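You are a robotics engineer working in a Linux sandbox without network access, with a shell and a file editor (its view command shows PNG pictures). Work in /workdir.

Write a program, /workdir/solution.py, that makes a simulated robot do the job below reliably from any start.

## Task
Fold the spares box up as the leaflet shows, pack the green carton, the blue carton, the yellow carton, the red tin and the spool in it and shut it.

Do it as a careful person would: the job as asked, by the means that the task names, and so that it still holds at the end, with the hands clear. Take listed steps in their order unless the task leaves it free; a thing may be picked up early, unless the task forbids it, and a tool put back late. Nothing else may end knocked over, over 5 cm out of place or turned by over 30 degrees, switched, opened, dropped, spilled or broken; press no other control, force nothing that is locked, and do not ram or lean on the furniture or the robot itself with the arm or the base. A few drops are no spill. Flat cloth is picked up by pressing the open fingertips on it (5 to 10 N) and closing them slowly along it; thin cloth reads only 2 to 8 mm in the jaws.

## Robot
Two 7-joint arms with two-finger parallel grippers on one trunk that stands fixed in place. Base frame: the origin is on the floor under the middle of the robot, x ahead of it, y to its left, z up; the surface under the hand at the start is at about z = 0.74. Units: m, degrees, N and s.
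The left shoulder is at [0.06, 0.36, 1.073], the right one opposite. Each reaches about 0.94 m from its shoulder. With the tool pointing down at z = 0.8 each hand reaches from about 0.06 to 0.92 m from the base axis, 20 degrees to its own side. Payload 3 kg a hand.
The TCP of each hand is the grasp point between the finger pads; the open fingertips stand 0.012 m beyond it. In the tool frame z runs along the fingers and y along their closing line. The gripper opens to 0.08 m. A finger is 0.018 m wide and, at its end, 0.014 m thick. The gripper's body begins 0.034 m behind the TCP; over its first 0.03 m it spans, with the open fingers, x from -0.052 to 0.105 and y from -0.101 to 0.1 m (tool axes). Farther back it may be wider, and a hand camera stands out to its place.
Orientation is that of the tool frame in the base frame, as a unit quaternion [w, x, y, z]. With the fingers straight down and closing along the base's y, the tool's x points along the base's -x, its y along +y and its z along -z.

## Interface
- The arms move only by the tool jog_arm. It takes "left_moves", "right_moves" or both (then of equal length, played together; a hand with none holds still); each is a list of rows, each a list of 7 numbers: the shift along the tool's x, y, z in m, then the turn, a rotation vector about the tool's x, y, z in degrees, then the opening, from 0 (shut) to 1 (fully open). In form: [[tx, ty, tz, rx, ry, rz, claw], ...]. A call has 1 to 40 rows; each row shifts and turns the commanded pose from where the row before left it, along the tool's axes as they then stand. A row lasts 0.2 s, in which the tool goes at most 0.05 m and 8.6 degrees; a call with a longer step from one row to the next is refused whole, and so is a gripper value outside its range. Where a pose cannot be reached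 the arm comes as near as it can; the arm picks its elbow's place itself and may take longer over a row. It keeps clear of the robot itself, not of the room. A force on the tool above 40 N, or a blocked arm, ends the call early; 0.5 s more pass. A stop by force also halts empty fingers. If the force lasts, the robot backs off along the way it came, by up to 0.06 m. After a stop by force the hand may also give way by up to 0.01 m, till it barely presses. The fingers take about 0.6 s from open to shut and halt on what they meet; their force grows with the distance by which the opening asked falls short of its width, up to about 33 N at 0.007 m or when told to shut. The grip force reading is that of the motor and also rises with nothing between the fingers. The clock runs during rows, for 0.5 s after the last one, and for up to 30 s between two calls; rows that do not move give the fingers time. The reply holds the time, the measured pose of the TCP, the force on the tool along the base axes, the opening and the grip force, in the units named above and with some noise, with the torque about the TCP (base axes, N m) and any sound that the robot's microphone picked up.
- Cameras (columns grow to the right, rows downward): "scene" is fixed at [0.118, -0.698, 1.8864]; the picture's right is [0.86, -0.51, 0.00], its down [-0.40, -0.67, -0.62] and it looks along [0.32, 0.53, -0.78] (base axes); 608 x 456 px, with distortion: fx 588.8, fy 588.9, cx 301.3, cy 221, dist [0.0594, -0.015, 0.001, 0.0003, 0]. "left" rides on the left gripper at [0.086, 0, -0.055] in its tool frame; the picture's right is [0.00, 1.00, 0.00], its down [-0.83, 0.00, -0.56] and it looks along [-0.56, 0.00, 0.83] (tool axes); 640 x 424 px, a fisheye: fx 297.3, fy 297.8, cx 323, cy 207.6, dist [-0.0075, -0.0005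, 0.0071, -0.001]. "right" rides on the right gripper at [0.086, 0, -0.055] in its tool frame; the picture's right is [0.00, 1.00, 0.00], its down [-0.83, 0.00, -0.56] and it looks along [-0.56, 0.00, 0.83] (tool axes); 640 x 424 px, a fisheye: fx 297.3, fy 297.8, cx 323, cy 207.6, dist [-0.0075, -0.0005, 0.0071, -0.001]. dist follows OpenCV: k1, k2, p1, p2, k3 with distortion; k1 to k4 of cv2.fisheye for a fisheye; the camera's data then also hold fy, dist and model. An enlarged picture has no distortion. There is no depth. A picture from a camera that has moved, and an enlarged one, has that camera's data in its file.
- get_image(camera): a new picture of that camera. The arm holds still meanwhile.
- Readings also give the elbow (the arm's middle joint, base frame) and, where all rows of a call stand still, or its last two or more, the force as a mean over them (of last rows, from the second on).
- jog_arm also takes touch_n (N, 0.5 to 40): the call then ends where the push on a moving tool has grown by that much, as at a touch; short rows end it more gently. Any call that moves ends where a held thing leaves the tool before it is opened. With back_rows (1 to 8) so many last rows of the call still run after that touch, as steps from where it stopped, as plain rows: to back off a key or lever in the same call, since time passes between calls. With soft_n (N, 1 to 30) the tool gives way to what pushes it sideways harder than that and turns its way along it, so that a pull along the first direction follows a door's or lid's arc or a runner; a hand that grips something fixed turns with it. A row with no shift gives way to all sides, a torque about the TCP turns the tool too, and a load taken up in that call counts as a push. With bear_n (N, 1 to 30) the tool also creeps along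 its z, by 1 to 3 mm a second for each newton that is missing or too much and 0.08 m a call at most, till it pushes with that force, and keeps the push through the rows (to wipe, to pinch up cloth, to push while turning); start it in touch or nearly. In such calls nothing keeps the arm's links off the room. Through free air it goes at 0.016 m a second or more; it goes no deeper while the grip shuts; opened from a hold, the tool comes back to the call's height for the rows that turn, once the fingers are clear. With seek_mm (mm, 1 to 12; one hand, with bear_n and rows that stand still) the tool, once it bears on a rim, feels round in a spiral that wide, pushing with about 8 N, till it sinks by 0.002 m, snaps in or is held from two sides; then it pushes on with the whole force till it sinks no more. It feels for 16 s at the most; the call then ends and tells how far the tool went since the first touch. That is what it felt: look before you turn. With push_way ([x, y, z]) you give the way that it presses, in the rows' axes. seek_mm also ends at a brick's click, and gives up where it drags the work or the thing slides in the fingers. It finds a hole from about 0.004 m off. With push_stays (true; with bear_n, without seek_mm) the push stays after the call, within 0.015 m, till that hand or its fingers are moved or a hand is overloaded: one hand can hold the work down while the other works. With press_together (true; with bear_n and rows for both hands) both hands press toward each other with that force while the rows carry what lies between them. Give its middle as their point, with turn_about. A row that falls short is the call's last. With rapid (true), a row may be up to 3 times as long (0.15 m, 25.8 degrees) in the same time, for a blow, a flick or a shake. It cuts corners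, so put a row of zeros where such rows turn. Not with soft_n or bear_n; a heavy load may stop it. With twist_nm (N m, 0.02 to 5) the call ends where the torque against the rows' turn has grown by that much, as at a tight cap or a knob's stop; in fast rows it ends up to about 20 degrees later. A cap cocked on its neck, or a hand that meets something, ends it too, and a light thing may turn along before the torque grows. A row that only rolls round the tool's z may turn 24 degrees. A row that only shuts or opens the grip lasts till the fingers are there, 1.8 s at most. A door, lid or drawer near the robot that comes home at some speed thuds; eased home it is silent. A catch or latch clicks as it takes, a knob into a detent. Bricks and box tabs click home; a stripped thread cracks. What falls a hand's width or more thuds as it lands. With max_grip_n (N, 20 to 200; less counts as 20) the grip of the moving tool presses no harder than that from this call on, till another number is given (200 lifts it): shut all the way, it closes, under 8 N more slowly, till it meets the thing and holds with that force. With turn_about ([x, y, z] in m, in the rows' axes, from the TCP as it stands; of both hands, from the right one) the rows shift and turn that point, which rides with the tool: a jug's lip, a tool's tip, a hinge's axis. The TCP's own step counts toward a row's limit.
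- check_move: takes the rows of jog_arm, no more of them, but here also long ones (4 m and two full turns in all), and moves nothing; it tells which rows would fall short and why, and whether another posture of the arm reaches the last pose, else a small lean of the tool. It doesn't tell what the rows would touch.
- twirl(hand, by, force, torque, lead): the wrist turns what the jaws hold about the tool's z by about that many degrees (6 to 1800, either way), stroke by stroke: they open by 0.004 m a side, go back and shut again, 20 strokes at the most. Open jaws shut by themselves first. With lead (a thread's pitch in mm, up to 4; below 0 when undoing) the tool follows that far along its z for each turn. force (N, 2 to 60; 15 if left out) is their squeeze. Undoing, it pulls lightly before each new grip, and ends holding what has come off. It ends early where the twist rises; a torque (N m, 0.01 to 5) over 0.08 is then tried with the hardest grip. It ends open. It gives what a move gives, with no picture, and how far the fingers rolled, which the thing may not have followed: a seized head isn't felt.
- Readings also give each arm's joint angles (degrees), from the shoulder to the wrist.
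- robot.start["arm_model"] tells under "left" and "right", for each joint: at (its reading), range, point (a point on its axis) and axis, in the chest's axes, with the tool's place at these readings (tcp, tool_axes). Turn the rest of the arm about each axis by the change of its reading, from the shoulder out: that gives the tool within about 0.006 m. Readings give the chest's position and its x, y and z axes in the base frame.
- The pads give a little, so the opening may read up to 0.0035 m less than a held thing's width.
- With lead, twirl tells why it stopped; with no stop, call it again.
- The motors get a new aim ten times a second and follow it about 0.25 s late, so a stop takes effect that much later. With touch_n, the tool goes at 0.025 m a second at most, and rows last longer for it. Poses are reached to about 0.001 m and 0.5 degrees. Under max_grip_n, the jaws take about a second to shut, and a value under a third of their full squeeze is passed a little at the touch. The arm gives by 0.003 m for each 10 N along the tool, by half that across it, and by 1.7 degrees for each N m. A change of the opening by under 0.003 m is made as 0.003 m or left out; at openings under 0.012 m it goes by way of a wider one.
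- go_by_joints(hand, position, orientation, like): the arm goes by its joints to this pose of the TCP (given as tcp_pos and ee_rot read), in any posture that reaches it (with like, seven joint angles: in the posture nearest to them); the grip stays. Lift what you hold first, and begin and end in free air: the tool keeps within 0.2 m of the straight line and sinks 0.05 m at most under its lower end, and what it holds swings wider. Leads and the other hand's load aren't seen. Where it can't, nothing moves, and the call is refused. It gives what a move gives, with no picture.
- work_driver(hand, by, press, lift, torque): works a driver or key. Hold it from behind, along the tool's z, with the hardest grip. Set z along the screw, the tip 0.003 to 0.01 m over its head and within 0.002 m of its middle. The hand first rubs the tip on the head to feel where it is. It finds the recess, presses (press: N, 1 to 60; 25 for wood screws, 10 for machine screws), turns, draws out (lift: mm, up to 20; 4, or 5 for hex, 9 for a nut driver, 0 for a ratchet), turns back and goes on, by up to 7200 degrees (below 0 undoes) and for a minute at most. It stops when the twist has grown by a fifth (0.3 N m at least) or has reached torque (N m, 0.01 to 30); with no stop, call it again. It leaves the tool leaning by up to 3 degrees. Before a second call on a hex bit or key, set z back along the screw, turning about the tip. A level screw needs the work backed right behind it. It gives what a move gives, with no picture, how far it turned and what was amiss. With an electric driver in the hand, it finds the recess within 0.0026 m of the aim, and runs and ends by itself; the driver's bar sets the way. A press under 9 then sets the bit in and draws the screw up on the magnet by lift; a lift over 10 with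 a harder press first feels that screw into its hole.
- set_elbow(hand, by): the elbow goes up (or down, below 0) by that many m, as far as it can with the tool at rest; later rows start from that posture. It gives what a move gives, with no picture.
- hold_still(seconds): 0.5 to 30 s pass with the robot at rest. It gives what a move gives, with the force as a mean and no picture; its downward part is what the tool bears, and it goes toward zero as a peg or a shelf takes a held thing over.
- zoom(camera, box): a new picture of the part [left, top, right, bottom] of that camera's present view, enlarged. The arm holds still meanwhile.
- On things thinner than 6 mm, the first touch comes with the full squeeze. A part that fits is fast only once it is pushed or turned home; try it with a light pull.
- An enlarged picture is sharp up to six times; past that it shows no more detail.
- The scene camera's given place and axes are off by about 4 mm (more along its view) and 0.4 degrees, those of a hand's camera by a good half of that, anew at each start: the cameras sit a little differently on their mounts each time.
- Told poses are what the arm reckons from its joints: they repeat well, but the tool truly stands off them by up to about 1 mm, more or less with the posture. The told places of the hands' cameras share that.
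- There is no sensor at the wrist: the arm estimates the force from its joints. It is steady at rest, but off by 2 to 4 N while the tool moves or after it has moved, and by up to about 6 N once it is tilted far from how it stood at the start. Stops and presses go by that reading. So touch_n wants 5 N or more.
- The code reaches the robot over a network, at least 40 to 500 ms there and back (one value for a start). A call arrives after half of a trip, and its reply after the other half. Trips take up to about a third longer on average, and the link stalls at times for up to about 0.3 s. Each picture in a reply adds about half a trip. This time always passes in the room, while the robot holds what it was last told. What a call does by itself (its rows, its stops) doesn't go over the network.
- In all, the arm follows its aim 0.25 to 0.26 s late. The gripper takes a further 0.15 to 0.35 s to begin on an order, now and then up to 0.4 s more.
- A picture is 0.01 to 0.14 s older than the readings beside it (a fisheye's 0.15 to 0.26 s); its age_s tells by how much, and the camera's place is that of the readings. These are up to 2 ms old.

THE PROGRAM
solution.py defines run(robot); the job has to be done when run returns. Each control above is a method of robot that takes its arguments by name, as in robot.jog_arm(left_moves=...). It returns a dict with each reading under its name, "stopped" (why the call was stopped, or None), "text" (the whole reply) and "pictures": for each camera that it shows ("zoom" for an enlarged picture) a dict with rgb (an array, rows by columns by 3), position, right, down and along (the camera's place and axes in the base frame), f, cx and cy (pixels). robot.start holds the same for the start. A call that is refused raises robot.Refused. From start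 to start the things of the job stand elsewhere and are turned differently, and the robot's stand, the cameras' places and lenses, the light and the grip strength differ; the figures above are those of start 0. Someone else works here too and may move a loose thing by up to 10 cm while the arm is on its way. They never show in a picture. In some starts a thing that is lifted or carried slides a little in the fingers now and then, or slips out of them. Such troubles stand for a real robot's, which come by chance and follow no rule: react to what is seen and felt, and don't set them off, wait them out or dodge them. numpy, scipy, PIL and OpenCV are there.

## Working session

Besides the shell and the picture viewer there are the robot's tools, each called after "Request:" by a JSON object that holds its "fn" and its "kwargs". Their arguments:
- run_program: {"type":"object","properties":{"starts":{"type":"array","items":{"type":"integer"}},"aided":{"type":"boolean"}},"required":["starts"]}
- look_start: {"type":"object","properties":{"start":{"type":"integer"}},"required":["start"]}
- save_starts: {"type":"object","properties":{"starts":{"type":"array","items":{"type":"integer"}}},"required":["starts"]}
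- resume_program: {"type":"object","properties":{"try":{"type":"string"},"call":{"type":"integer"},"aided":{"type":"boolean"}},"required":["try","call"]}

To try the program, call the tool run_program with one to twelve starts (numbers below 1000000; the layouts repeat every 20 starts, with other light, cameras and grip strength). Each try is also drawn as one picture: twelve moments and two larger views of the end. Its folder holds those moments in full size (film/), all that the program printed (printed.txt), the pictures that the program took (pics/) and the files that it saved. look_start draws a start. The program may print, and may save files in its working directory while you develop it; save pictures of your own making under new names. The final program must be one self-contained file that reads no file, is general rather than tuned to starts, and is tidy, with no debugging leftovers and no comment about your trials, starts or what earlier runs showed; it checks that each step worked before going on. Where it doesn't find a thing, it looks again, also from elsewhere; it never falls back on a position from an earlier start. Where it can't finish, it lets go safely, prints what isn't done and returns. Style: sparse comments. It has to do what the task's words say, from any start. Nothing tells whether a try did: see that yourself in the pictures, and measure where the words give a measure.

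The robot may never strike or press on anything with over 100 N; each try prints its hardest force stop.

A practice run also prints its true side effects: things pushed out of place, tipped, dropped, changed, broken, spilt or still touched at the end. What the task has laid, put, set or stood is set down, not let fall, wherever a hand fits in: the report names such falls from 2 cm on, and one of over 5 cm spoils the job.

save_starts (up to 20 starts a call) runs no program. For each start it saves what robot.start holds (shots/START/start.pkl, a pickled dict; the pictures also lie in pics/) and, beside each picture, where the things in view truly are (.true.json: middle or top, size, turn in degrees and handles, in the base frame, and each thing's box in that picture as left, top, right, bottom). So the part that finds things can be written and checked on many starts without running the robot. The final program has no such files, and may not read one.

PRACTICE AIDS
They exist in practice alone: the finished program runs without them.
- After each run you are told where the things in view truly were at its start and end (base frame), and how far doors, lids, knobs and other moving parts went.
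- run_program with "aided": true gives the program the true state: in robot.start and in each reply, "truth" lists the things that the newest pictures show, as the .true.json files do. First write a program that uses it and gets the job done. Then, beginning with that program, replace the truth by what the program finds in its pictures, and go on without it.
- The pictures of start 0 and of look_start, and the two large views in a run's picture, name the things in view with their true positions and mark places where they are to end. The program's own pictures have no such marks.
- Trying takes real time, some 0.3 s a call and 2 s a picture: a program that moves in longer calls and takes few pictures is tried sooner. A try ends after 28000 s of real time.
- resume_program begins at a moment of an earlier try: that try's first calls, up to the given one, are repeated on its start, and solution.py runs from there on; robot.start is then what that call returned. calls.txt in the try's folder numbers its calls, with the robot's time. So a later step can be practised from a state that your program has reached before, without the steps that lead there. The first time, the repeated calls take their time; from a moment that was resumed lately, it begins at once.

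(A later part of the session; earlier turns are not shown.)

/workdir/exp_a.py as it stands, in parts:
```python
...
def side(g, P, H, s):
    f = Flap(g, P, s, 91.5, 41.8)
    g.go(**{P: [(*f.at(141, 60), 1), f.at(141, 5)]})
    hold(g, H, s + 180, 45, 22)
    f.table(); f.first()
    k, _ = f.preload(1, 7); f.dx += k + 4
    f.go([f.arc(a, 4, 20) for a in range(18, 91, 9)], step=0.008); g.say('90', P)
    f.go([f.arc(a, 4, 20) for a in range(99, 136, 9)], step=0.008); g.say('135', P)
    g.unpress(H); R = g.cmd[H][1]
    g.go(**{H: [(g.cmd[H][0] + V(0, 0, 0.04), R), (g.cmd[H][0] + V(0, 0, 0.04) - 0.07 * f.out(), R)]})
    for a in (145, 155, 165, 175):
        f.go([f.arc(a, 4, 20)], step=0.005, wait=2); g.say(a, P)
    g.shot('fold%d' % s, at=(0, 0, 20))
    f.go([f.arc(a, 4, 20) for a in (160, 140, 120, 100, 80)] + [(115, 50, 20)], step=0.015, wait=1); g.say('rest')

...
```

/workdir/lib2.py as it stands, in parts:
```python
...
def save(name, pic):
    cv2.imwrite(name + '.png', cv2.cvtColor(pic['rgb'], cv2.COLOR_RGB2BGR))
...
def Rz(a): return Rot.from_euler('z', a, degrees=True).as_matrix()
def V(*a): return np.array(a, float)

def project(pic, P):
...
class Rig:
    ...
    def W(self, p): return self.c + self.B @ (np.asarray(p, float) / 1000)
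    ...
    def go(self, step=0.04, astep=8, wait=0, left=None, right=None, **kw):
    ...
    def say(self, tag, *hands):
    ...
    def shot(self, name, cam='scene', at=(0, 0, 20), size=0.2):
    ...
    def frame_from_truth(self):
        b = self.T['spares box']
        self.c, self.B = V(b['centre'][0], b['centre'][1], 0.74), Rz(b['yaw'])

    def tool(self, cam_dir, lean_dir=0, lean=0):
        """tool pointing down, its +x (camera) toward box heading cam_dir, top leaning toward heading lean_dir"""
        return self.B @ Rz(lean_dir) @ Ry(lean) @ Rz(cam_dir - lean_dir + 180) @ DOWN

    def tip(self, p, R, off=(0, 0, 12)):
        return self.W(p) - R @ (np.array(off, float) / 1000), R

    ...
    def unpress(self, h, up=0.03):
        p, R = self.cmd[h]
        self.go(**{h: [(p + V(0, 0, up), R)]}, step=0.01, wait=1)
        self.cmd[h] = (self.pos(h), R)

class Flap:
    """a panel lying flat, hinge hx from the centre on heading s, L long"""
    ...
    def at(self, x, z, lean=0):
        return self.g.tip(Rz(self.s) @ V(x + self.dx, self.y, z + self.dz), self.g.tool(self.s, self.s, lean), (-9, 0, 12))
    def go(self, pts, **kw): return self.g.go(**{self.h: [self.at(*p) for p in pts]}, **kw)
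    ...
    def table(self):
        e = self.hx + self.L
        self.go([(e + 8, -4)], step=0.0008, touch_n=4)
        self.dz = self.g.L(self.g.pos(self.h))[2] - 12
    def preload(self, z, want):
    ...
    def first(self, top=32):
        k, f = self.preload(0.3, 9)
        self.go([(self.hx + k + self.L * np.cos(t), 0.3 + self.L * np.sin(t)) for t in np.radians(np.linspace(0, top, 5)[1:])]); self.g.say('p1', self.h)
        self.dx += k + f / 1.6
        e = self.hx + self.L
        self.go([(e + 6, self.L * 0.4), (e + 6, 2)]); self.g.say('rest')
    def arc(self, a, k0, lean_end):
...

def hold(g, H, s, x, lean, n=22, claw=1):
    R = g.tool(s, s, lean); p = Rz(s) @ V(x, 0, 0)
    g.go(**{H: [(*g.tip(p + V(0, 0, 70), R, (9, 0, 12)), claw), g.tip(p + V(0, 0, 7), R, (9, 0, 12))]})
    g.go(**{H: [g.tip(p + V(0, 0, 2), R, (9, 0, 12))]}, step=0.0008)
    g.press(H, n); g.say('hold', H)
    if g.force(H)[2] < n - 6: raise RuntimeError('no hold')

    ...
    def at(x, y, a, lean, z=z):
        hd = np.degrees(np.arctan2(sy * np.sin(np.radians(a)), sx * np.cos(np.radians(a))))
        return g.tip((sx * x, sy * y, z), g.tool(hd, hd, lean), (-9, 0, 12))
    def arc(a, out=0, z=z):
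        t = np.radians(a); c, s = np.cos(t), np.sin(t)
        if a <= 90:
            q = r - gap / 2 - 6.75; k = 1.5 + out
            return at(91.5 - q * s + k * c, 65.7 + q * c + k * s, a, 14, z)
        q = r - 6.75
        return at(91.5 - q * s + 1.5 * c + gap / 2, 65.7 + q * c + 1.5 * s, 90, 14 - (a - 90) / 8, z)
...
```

```bash
cd /workdir; cp exp_d.py exp_d_roll.py
tail -12 runs/030_start8/calls.txt | tr '\n' ';'
cat > exp_e.py <<'EOF'
def run(robot):
    g = Rig(robot); g.frame_from_truth(); P = 'left'
    R = g.tool(0)
    def pinch(gap, z, tilt=0, wait=2):
        g.go(left=[(*g.tip((0, -65.5, z), g.tool(0, -90, tilt)), gap / 80)], wait=wait, step=0.005, astep=4); g.say('z %d tilt %d gap %.1f %.1f' % (z, tilt, g.r[P + '_finger_gap'] * 1000, g.r[P + '_grasp_force']), P)
    pinch(34, 14); pinch(30, 8); pinch(16, 8); pinch(4, 9); pinch(4, 9, 8); pinch(4, 8, -6); pinch(4, 8)
    g.shot('r2', size=0.15); g.shot('r2h', 'left')
    pinch(30, 8)
    g.go(left=[g.tip((0, -65.5, 90), R)]); g.shot('r3h', 'left'); g.say('end')
EOF
cat lib2.py exp_e.py > solution.py
```

```text
135 223.9 s jog_arm;136 224.0 s get_image;137 224.2 s zoom;138 224.4 s get_image;139 226.7 s jog_arm;140 227.9 s jog_arm;141 229.5 s jog_arm;142 230.9 s jog_arm;143 232.3 s jog_arm;144 232.4 s zoom;145 232.6 s get_image;146 234.5 s jog_arm;
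```

Request:
{"fn": "resume_program", "kwargs": {"try": "runs/030_start8", "call": 146, "aided": true}}

```text
start 8: the program ran to its end; ended at 250 s after 13 calls; force stops 0; side effects: none; picture: runs/031_start8/film.png
truly, at the start (base frame, m): spares box middle [0.547, 0.023, 0.741], turned -160.0 degrees; green carton middle [0.585, 0.343, 0.757], turned -111.0 degrees; spares box inside top [0.547, 0.021, 0.743], turned -160.0 degrees; blue carton middle [0.51, 0.372, 0.757], turned -111.0 degrees; yellow carton middle [0.44, 0.4, 0.756], turned -111.0 degrees; red tin middle [0.521, -0.39, 0.755], turned 104.0 degrees; spool middle [0.618, -0.365, 0.756], turned 104.0 degrees; grey spares tray middle [0.515, 0.371, 0.747], turned -111.0 degrees; spares box inner wall middle [0.5, 0.155, 0.741], turned to -0.0 degrees (shut 90.0, open 0.0); spares box wall top middle [0.508, 0.132, 0.741], turned to -0.0 degrees (shut 90.0, open 0.0); spares box lid flap middle [0.633, -0.22, 0.741], turned to 0.0 degrees (shut 90.0, open 0.0); spares box front wall middle [0.516, 0.108, 0.741], turned to -0.0 degrees (shut 90.0, open 0.0); spares box lid middle [0.606, -0.143, 0.741], turned to -0.0 degrees (shut 90.0, open 0.0); spares box right front ear middle [0.409, 0.073, 0.741], turned to -0.0 degrees (shut 90.0, open 0.0); spares box right lid wing middle [0.51, -0.18, 0.741], turned to 0.0 degrees (shut 90.0, open 0.0); spares box left front ear middle [0.622, 0.148, 0.741], turned to -0.0 degrees (shut 90.0, open 0.0)
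truly, at the end (base frame, m): spares box middle [0.553, 0.033, 0.742], turned -159.0 degrees; green carton middle [0.585, 0.343, 0.757], turned -111.0 degrees; spares box inside top [0.554, 0.031, 0.743], turned -159.0 degrees; blue carton middle [0.51, 0.372, 0.757], turned -111.0 degrees; yellow carton middle [0.44, 0.4, 0.756], turned -111.0 degrees; red tin middle [0.521, -0.39, 0.755], turned 104.0 degrees; spool middle [0.618, -0.365, 0.756], turned 104.0 degrees; spares box wall top middle [0.53, 0.095, 0.785], turned to 77.6 degrees (shut 90.0, open 0.0); spares box lid middle [0.615, -0.132, 0.742], turned to 0.1 degrees (shut 90.0, open 0.0); spares box inner wall middle [0.531, 0.091, 0.765], turned to 101.2 degrees (shut 90.0, open 0.0); spares box front wall middle [0.529, 0.098, 0.763], turned to 89.5 degrees (shut 90.0, open 0.0); spares box lid flap middle [0.644, -0.208, 0.742], turned to 0.1 degrees (shut 90.0, open 0.0); spares box left front ear middle [0.591, 0.117, 0.764], turned to 89.5 degrees (shut 90.0, open 0.0); spares box right front ear middle [0.469, 0.072, 0.764], turned to 89.5 degrees (shut 90.0, open 0.0); spares box right lid wing middle [0.52, -0.171, 0.742], turned to 0.2 degrees (shut 90.0, open 0.0); spares box back wall middle [0.585, -0.052, 0.742], turned to -0.1 degrees (shut 90.0, open 0.0)
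truly, parts that move: spares box inner wall turns from 90 (shut) to 0 (open) degrees: -0 at the start, -0 to 108.2 on the way, 101.2 at the end; spares box wall top turns from 90 (shut) to 0 (open) degrees: -0 at the start, -0 to 98.4 on the way, 77.6 at the end; spares box lid flap turns from 90 (shut) to 0 (open) degrees: 0 at the start, 0 to 0.2 on the way, 0.1 at the end; spares box front wall turns from 90 (shut) to 0 (open) degrees: -0 at the start, -0 to 93.9 on the way, 89.5 at the end; spares box lid turns from 90 (shut) to 0 (open) degrees: -0 at the start, -0.1 to 0.1 on the way, 0.1 at the end; spares box right front ear turns from 90 (shut) to 0 (open) degrees: -0 at the start, -0 to 105.1 on the way, 89.5 at the end; spares box right lid wing turns from 90 (shut) to 0 (open) degrees: 0 at the start, 0 to 0.2 on the way, 0.2 at the end; spares box left front ear turns from 90 (shut) to 0 (open) degrees: -0 at the start, -0 to 112 on the way, 89.5 at the end
z 14 tilt 0 gap 33.6 0.0 t=236 | l [-0.1, -66.1, 25.8] e[-0.1, -0.6, -0.2] F[0.5, 0.7, 3.1] | iw=53 fw=88 wt=93 Rfe=89 Lfe=89 Rs=89 Ls=89 box[-1, -10, 1] y-160 t0
z 8 tilt 0 gap 30.4 2.4 t=238 | l [-0.2, -66.7, 19.8] e[-0.2, -1.2, -0.2] F[0.4, -0.1, 1.9] | iw=57 fw=88 wt=93 Rfe=90 Lfe=90 Rs=89 Ls=89 box[-2, -11, 1] y-160 t0
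z 8 tilt 0 gap 19.5 13.5 t=240 | l [-0.5, -66.1, 20.0] e[-0.5, -0.6, 0.0] F[1.0, -0.8, 3.0] | iw=82 fw=88 wt=83 Rfe=90 Lfe=90 Rs=88 Ls=88 box[-2, -6, 3] y-160 t1
z 9 tilt 0 gap 9.2 14.1 t=241 | l [-0.3, -66.2, 20.2] e[-0.3, -0.7, -0.8] F[1.4, -0.8, 1.9] | fw=90 iw=108 wt=72 Rfe=90 Lfe=90 Rs=88 Ls=88 box[-1, -1, 4] y-160 t1
z 9 tilt 8 gap 9.0 22.2 t=243 | l [0.3, -68.3, 20.1] e[0.3, -1.1, -0.8] F[1.0, 0.3, 0.1] | fw=90 iw=108 wt=72 Rfe=90 Lfe=90 bw=-1 box[-1, -2, 13] y-160 t7
z 8 tilt -6 gap 9.9 21.3 t=245 | l [-0.4, -65.2, 20.2] e[-0.4, -0.9, 0.3] F[0.1, 0.3, 3.0] | fw=91 iw=103 wt=77 Rfe=90 Lfe=90 Rs=88 Ls=88 box[-2, 0, 3] y-159 t1
z 8 tilt 0 gap 9.2 18.9 t=246 | l [0.1, -66.4, 19.7] e[0.1, -0.9, -0.3] F[0.4, 0.1, 0.3] | fw=90 iw=104 wt=76 Rfe=90 Lfe=90 Rs=88 Ls=88 box[-2, -2, 4] y-159 t0
z 8 tilt 0 gap 30.2 0.1 t=248 | l [0.1, -66.3, 19.6] e[0.1, -0.8, -0.4] F[0.5, 0.0, 0.0] | iw=101 fw=90 wt=78 Rfe=90 Lfe=90 Rs=88 Ls=88 box[-1, -3, 2] y-159 t0
end t=250 | wt=78 iw=101 fw=90 Lfe=90 Rfe=90 box[-1, -3, 2] y-159 t0
```

```bash
cd /workdir; tail -1 runs/031_start8/calls.txt
cat > exp_e.py <<'EOF'
def run(robot):
    g = Rig(robot); g.frame_from_truth(); P = 'left'
    R = g.tool(-90)
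    g.go(left=[(*g.tip((0, -65, 90), R), 1), g.tip((0, -65, 51), R)])
    for z in (46, 44, 42, 40, 38, 36):
        g.go(left=[g.tip((0, -65, z), R)], step=0.0008, wait=2); g.say(z, P)
    print(g.r['text'])
    g.go(left=[g.tip((0, -65, 90), R)]); g.say('up')
    g.go(right=[g.tip((0, 40, 80), g.tool(90))], left=[g.tip((0, -220, 150), R)]); g.shot('r4h', 'right'); g.say('end')
    pic = robot.get_image(camera='right')['pictures']['right']; u, v = project(pic, g.W((50, -62, 10)))
    save('z', robot.zoom(camera='right', box=[int(u - 60), int(v - 50), int(u + 60), int(v + 30)])['pictures']['zoom'])
EOF
cat lib2.py exp_e.py > solution.py
```

```text
159 249.8 s get_image
```

Request:
{"fn": "resume_program", "kwargs": {"try": "runs/031_start8", "call": 159, "aided": true}}

```text
start 8: the program ran to its end; ended at 266 s after 12 calls; force stops 0; side effects: none; picture: runs/032_start8/film.png
truly, at the start (base frame, m): spares box middle [0.547, 0.023, 0.741], turned -160.0 degrees; green carton middle [0.585, 0.343, 0.757], turned -111.0 degrees; spares box inside top [0.547, 0.021, 0.743], turned -160.0 degrees; blue carton middle [0.51, 0.372, 0.757], turned -111.0 degrees; yellow carton middle [0.44, 0.4, 0.756], turned -111.0 degrees; red tin middle [0.521, -0.39, 0.755], turned 104.0 degrees; spool middle [0.618, -0.365, 0.756], turned 104.0 degrees; grey spares tray middle [0.515, 0.371, 0.747], turned -111.0 degrees; spares box inner wall middle [0.5, 0.155, 0.741], turned to -0.0 degrees (shut 90.0, open 0.0); spares box wall top middle [0.508, 0.132, 0.741], turned to -0.0 degrees (shut 90.0, open 0.0); spares box lid flap middle [0.633, -0.22, 0.741], turned to 0.0 degrees (shut 90.0, open 0.0); spares box front wall middle [0.516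, 0.108, 0.741], turned to -0.0 degrees (shut 90.0, open 0.0); spares box lid middle [0.606, -0.143, 0.741], turned to -0.0 degrees (shut 90.0, open 0.0); spares box right front ear middle [0.409, 0.073, 0.741], turned to -0.0 degrees (shut 90.0, open 0.0); spares box right lid wing middle [0.51, -0.18, 0.741], turned to 0.0 degrees (shut 90.0, open 0.0); spares box left front ear middle [0.622, 0.148, 0.741], turned to -0.0 degrees (shut 90.0, open 0.0)
truly, at the end (base frame, m): spares box middle [0.554, 0.031, 0.742], turned -159.0 degrees; green carton middle [0.585, 0.343, 0.757], turned -111.0 degrees; spares box inside top [0.554, 0.029, 0.743], turned -159.0 degrees; blue carton middle [0.51, 0.372, 0.757], turned -111.0 degrees; yellow carton middle [0.44, 0.4, 0.756], turned -111.0 degrees; red tin middle [0.521, -0.39, 0.755], turned 104.0 degrees; spool middle [0.618, -0.365, 0.756], turned 104.0 degrees; spares box left back ear middle [0.641, -0.009, 0.763], turned to 84.0 degrees (shut 90.0, open 0.0); spares box right back ear middle [0.515, -0.057, 0.763], turned to 83.1 degrees (shut 90.0, open 0.0); spares box back wall middle [0.586, -0.054, 0.742], turned to -0.0 degrees (shut 90.0, open 0.0); spares box wall top middle [0.531, 0.093, 0.785], turned to 89.7 degrees (shut 90.0, open 0.0); spares box left side middle [0.64, 0.063, 0.763], turned to 89.2 degrees (shut 90.0, open 0.0); spares box right side middle [0.468, -0.001, 0.763], turned to 89.2 degrees (shut 90.0, open 0.0); spares box inner wall middle [0.532, 0.089, 0.763], turned to 89.4 degrees (shut 90.0, open 0.0); spares box front wall middle [0.529, 0.096, 0.763], turned to 89.3 degrees (shut 90.0, open 0.0); spares box right front ear middle [0.47, 0.07, 0.763], turned to 89.5 degrees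 (shut 90.0, open 0.0)
truly, parts that move: spares box inner wall turns from 90 (shut) to 0 (open) degrees: -0 at the start, -0 to 108.2 on the way, 89.4 at the end; spares box wall top turns from 90 (shut) to 0 (open) degrees: -0 at the start, -0 to 93.1 on the way, 89.7 at the end; spares box lid flap turns from 90 (shut) to 0 (open) degrees: 0 at the start, 0 to 0.1 on the way, 0.1 at the end; spares box front wall turns from 90 (shut) to 0 (open) degrees: -0 at the start, -0 to 90.7 on the way, 89.3 at the end; spares box lid turns from 90 (shut) to 0 (open) degrees: -0 at the start, -0.8 to 0.1 on the way, -0 at the end; spares box right front ear turns from 90 (shut) to 0 (open) degrees: -0 at the start, -0 to 90.1 on the way, 89.5 at the end; spares box right lid wing turns from 90 (shut) to 0 (open) degrees: 0 at the start, 0 to 0.2 on the way, 0.2 at the end; spares box left front ear turns from 90 (shut) to 0 (open) degrees: -0 at the start, -0 to -0 on the way, -0 at the end
46 t=255 | l [-0.4, -64.2, 60.0] e[-0.4, 0.8, 2.0] F[1.8, -1.6, 4.6] | wt=81 iw=98 fw=90 Rfe=90 Ls=89 Rs=89 box[0, 0, 1] y-159 t0
44 t=257 | l [-0.5, -63.1, 59.7] e[-0.5, 1.9, 3.7] F[2.5, -2.5, 9.9] | wt=81 iw=98 fw=91 Rfe=90 Ls=89 Rs=89 box[0, 0, 1] y-159 t0
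42 t=258 | l [-0.5, -63.1, 59.3] e[-0.5, 1.9, 5.3] F[2.8, -1.1, 14.0] | wt=83 iw=96 fw=90 Rfe=90 Ls=89 Rs=89 box[0, 0, 1] y-159 t0
40 t=260 | l [-0.3, -63.1, 58.8] e[-0.3, 1.9, 6.8] F[3.5, -2.8, 19.7] | wt=87 iw=92 fw=91 Rfe=90 Ls=89 Rs=89 box[0, 0, 1] y-159 t0
38 t=261 | l [-0.4, -62.9, 58.6] e[-0.4, 2.1, 8.6] F[4.3, -4.2, 25.1] | wt=89 iw=90 fw=91 Rfe=90 Ls=89 Rs=89 box[0, 0, 1] y-159 t0
36 t=263 | l [-0.3, -62.9, 58.5] e[-0.3, 2.1, 10.5] F[5.0, -5.7, 30.5] | wt=90 iw=90 fw=91 Rfe=90 Ls=89 Rs=89 box[0, 0, 1] y-159 t0
t: 263.0
left_tcp_pos: [0.5318, 0.0898, 0.7985]
left_ee_rot: [0.003, 0.568, 0.823, -0.002]
left_contact_force: [-6.5, 3.5, 30.4]
left_mean force: [-6.73, 3.52, 30.51]
left_torque: [-0.01, 0.15, 0.0]
left_finger_gap: 0.0796
left_grasp_force: 0.0
left_joint angles: [-21.0, 41.1, 48.0, 124.0, -52.1, 37.9, -4.9]
left_elbow: [0.3152, 0.392, 1.2748]
right_tcp_pos: [0.6171, -0.148, 0.8093]
right_ee_rot: [-0.072, 0.813, -0.568, -0.107]
right_contact_force: [0.6, -1.9, -0.5]
right_mean force: [0.67, -1.82, -0.59]
right_torque: [0.37, 0.0, -0.15]
right_finger_gap: 0.0798
right_grasp_force: 0.0
right_joint angles: [-23.2, 42.4, 41.5, 115.1, -21.1, 35.3, -81.8]
right_elbow: [0.3191, -0.412, 1.2648]
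left joints allow a turn about the tool's z of: [210.0, -200.0]
chest position: [-0.0003, 0.0002, 1.0728]
chest axes: [[1.0, 0.0, 0.0007], [0.0, 1.0, 0.0], [-0.0007, 0.0, 1.0]]
up t=264 | wt=90 iw=89 fw=89 Rfe=90 box[0, 0, 2] y-159 t0
end t=266 | Lbe=84 Rbe=83 wt=90 Ls=89 Rs=89 iw=89 fw=89 Rfe=90 box[0, 0, 2] y-159 t0
```

```bash
cd /workdir
grep -il "click\|sound\|heard" runs/*/*.txt; python3 -c "
import cv2,numpy as np
a=cv2.imread('runs/032_start8/r4h.png'); b=cv2.imread('runs/032_start8/z.png'); print(a.shape,b.shape)
b=cv2.resize(b,(640,424)); cv2.imwrite('tmp/v.png',np.hstack([a[::-1,::-1],b[::-1,::-1]]))"; tail -1 runs/032_start8/calls.txt
```

```text
(424, 640, 3) (640, 640, 3)
171 266.2 s zoom
```

View /workdir/tmp/v.png

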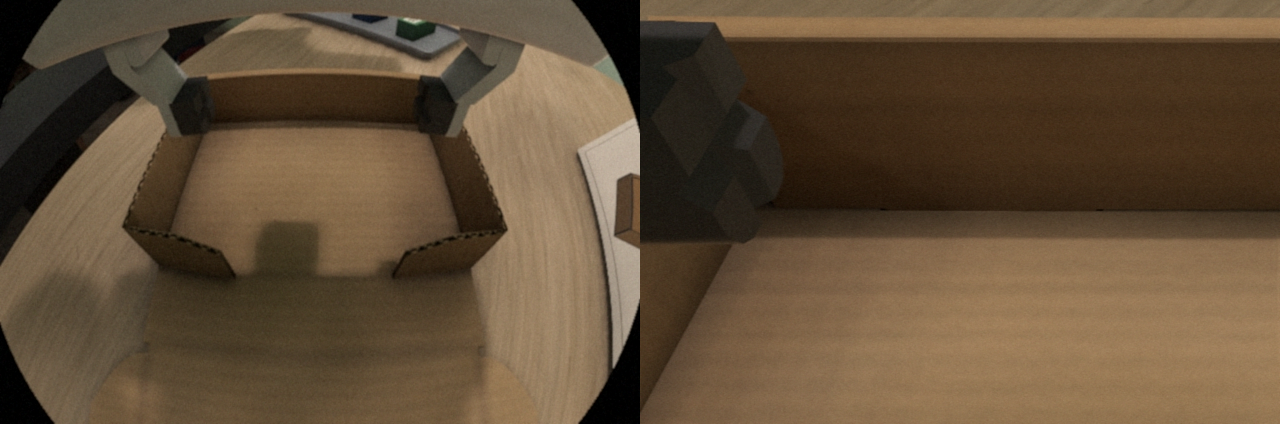

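```bash
cd /workdir
python3 - <<'EOF'
s=open('lib2.py').read()
s=s.replace("def hold(g, H, s, x, lean, n=22, claw=1):\n    R = g.tool(s, s, lean); p = Rz(s) @ V(x, 0, 0)","def hold(g, H, s, x, lean, n=22, claw=1, y=0):\n    R = g.tool(s, s, lean); p = Rz(s) @ V(x, y, 0)")
s=s.replace("""        k, f = self.preload(0.3, 9)
        self.go([(self.hx + k + self.L * np.cos(t), 0.3 + self.L * np.sin(t)) for t in np.radians(np.linspace(0, top, 5)[1:])])""","""        k, f = self.preload(0.3, 12)
        self.go([(self.hx + k - 5 * t + self.L * np.cos(t), 0.3 + self.L * np.sin(t)) for t in np.radians(np.linspace(0, top, 5)[1:])])""")
s=s.replace("k, _ = f.preload(1, 7)","k, _ = f.preload(0.4, 7)")
open('lib2.py','w').write(s)
EOF
cat > exp_f.py <<'EOF'
def wing(g, P, H, s, top):
    y = 188 if s == 0 else -188
    f = Flap(g, P, s, 86.5, 34.3, y)
    g.go(**{P: [(*f.at(129, 70), 0.35), f.at(129, 5)]})
    hold(g, H, s + 180, 45, 22, 26, y=-y)
    f.table(); f.first()
    k, _ = f.preload(0.4, 7); f.dx += k + 4
    f.go([f.arc(a, 4, 20) for a in range(18, 91, 9)], step=0.008); g.say('90', P)
    aa = list(range(99, top, 9)) + [top]
    f.go([f.arc(a, 4, 20) for a in aa], step=0.008); g.say(top, P)
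    f.go([f.arc(a, 4, 20) for a in (130, 110, 90, 70)] + [(115, 70, 20)], step=0.015, wait=1); g.say('rest')
    g.unpress(H, 0.08)

def run(robot):
    g = Rig(robot); g.frame_from_truth()
    g.go(left=[g.tip((-120, -120, 150), g.tool(180)), g.tip((-140, 100, 150), g.tool(180))], right=[g.tip((120, 188, 150), g.tool(0))])
    g.shot('w0', at=(0, 150, 20))
    wing(g, 'right', 'left', 0, 145); g.shot('w1', at=(0, 150, 20)); g.frame_from_truth()
    g.go(right=[g.tip((100, 188, 100), g.tool(0, 0, 20))])
    wing(g, 'left', 'right', 180, 145); g.shot('w2', at=(0, 150, 20)); g.frame_from_truth()
    g.go(left=[g.tip((-100, 60, 150), g.tool(180)), g.tip((0, 50, 150), g.tool(-90))], right=[g.tip((100, 290, 150), g.tool(0)), g.tip((0, 290, 100), g.tool(90))])
    P, H = 'right', 'left'
    f = Flap(g, P, 90, 240, 34)
    g.go(**{P: [(*f.at(282, 70), 1), f.at(282, 5)]})
    hold(g, H, -90, -160, 20, 26); g.shot('w3', at=(0, 150, 20))
    f.table(); f.first()
    k, _ = f.preload(0.4, 7); f.dx += k + 4
    f.go([f.arc(a, 4, 25) for a in range(18, 73, 9)], step=0.008); g.say('72', P)
    f.go([(285, 25, 10)]); g.unpress(H)
    hold(g, H, -90, -118, 18)
    f.go([f.arc(a, 4, 25) for a in range(45, 136, 9)], step=0.008); g.say(135, P)
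    f.go([f.arc(a, 4, 25) for a in (145, 155, 160)], step=0.008); g.say(160, P)
    f.go([f.arc(a, 4, 25) for a in (130, 110, 90, 70)] + [(275, 70, 20)], step=0.015, wait=1); g.say('rest')
    g.unpress(H, 0.08); g.shot('w4', at=(0, 150, 20)); g.say('end')
EOF
cat lib2.py exp_f.py > solution.py
```

```text
(no output)
```

Request:
{"fn": "resume_program", "kwargs": {"try": "runs/032_start8", "call": 171, "aided": true}}

```text
start 8: the program crashed; ended at 274 s after 5 calls; force stops 0; side effects: none; picture: runs/033_start8/film.png
truly, at the start (base frame, m): spares box middle [0.547, 0.023, 0.741], turned -160.0 degrees; green carton middle [0.585, 0.343, 0.757], turned -111.0 degrees; spares box inside top [0.547, 0.021, 0.743], turned -160.0 degrees; blue carton middle [0.51, 0.372, 0.757], turned -111.0 degrees; yellow carton middle [0.44, 0.4, 0.756], turned -111.0 degrees; red tin middle [0.521, -0.39, 0.755], turned 104.0 degrees; spool middle [0.618, -0.365, 0.756], turned 104.0 degrees; grey spares tray middle [0.515, 0.371, 0.747], turned -111.0 degrees; spares box inner wall middle [0.5, 0.155, 0.741], turned to -0.0 degrees (shut 90.0, open 0.0); spares box wall top middle [0.508, 0.132, 0.741], turned to -0.0 degrees (shut 90.0, open 0.0); spares box lid flap middle [0.633, -0.22, 0.741], turned to 0.0 degrees (shut 90.0, open 0.0); spares box front wall middle [0.516, 0.108, 0.741], turned to -0.0 degrees (shut 90.0, open 0.0); spares box lid middle [0.606, -0.143, 0.741], turned to -0.0 degrees (shut 90.0, open 0.0); spares box right front ear middle [0.409, 0.073, 0.741], turned to -0.0 degrees (shut 90.0, open 0.0); spares box right lid wing middle [0.51, -0.18, 0.741], turned to 0.0 degrees (shut 90.0, open 0.0); spares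 box left front ear middle [0.622, 0.148, 0.741], turned to -0.0 degrees (shut 90.0, open 0.0)
truly, at the end (base frame, m): spares box middle [0.554, 0.031, 0.742], turned -159.0 degrees; green carton middle [0.585, 0.343, 0.757], turned -111.0 degrees; spares box inside top [0.554, 0.029, 0.743], turned -159.0 degrees; blue carton middle [0.51, 0.372, 0.757], turned -111.0 degrees; yellow carton middle [0.44, 0.4, 0.756], turned -111.0 degrees; red tin middle [0.521, -0.39, 0.755], turned 104.0 degrees; spool middle [0.618, -0.365, 0.756], turned 104.0 degrees; spares box right lid wing middle [0.52, -0.173, 0.742], turned to 0.2 degrees (shut 90.0, open 0.0); spares box left lid wing middle [0.713, -0.1, 0.742], turned to 0.2 degrees (shut 90.0, open 0.0); spares box lid middle [0.616, -0.134, 0.742], turned to -0.0 degrees (shut 90.0, open 0.0); spares box left back ear middle [0.641, -0.009, 0.763], turned to 84.0 degrees (shut 90.0, open 0.0); spares box back wall middle [0.586, -0.054, 0.742], turned to -0.0 degrees (shut 90.0, open 0.0); spares box right back ear middle [0.515, -0.057, 0.763], turned to 83.1 degrees (shut 90.0, open 0.0); spares box lid flap middle [0.644, -0.21, 0.742], turned to 0.1 degrees (shut 90.0, open 0.0); spares box left side middle [0.64, 0.063, 0.763], turned to 89.2 degrees (shut 90.0, open 0.0); spares box right side middle [0.468, -0.001, 0.763], turned to 89.2 degrees (shut 90.0, open 0.0)
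truly, parts that move: spares box inner wall turns from 90 (shut) to 0 (open) degrees: -0 at the start, -0 to 98.3 on the way, 89.4 at the end; spares box wall top turns from 90 (shut) to 0 (open) degrees: -0 at the start, -0 to 89.7 on the way, 89.7 at the end; spares box lid flap turns from 90 (shut) to 0 (open) degrees: 0 at the start, 0 to 0.1 on the way, 0.1 at the end; spares box front wall turns from 90 (shut) to 0 (open) degrees: -0 at the start, -0 to 90.7 on the way, 89.3 at the end; spares box lid turns from 90 (shut) to 0 (open) degrees: -0 at the start, -0 to -0 on the way, -0 at the end; spares box right front ear turns from 90 (shut) to 0 (open) degrees: -0 at the start, -0 to 90.1 on the way, 89.5 at the end; spares box right lid wing turns from 90 (shut) to 0 (open) degrees: 0 at the start, 0 to 0.2 on the way, 0.2 at the end; spares box left front ear turns from 90 (shut) to 0 (open) degrees: -0 at the start, -0 to 90.2 on the way, 89.5 at the end
Traceback (most recent call last):
  File "solution.py", line 221, in run
    wing(g, 'right', 'left', 0, 145); g.shot('w1', at=(0, 150, 20)); g.frame_from_truth()
    ~~~~^^^^^^^^^^^^^^^^^^^^^^^^^^^^
  File "solution.py", line 208, in wing
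    hold(g, H, s + 180, 45, 22, 26, y=-y)
    ~~~~^^^^^^^^^^^^^^^^^^^^^^^^^^^^^^^^^
  File "solution.py", line 179, in hold
    g.go(**{H: [(*g.tip(p + V(0, 0, 70), R, (9, 0, 12)), claw), g.tip(p + V(0, 0, 7), R, (9, 0, 12))]})
    ~~~~^^^^^^^^^^^^^^^^^^^^^^^^^^^^^^^^^^^^^^^^^^^^^^^^^^^^^^^^^^^^^^^^^^^^^^^^^^^^^^^^^^^^^^^^^^^^^^^
  File "solution.py", line 80, in go
    raise RuntimeError([l for l in self.r['text'].split('\n') if 'reach' in l or 'joint angles' in l])
RuntimeError: ['left_joint angles: [20.6, 84.1, 56.6, 26.6, -41.0, 89.5, -117.4]', 'left hand out of reach, approached as far as the arm can: row 4 (row 4: the arm is stretched; short by 0.025 m and 4.0 degrees)', 'right_joint angles: [4.4, 26.9, 12.4, 140.6, -23.8, 14.4, 17.6]']
```

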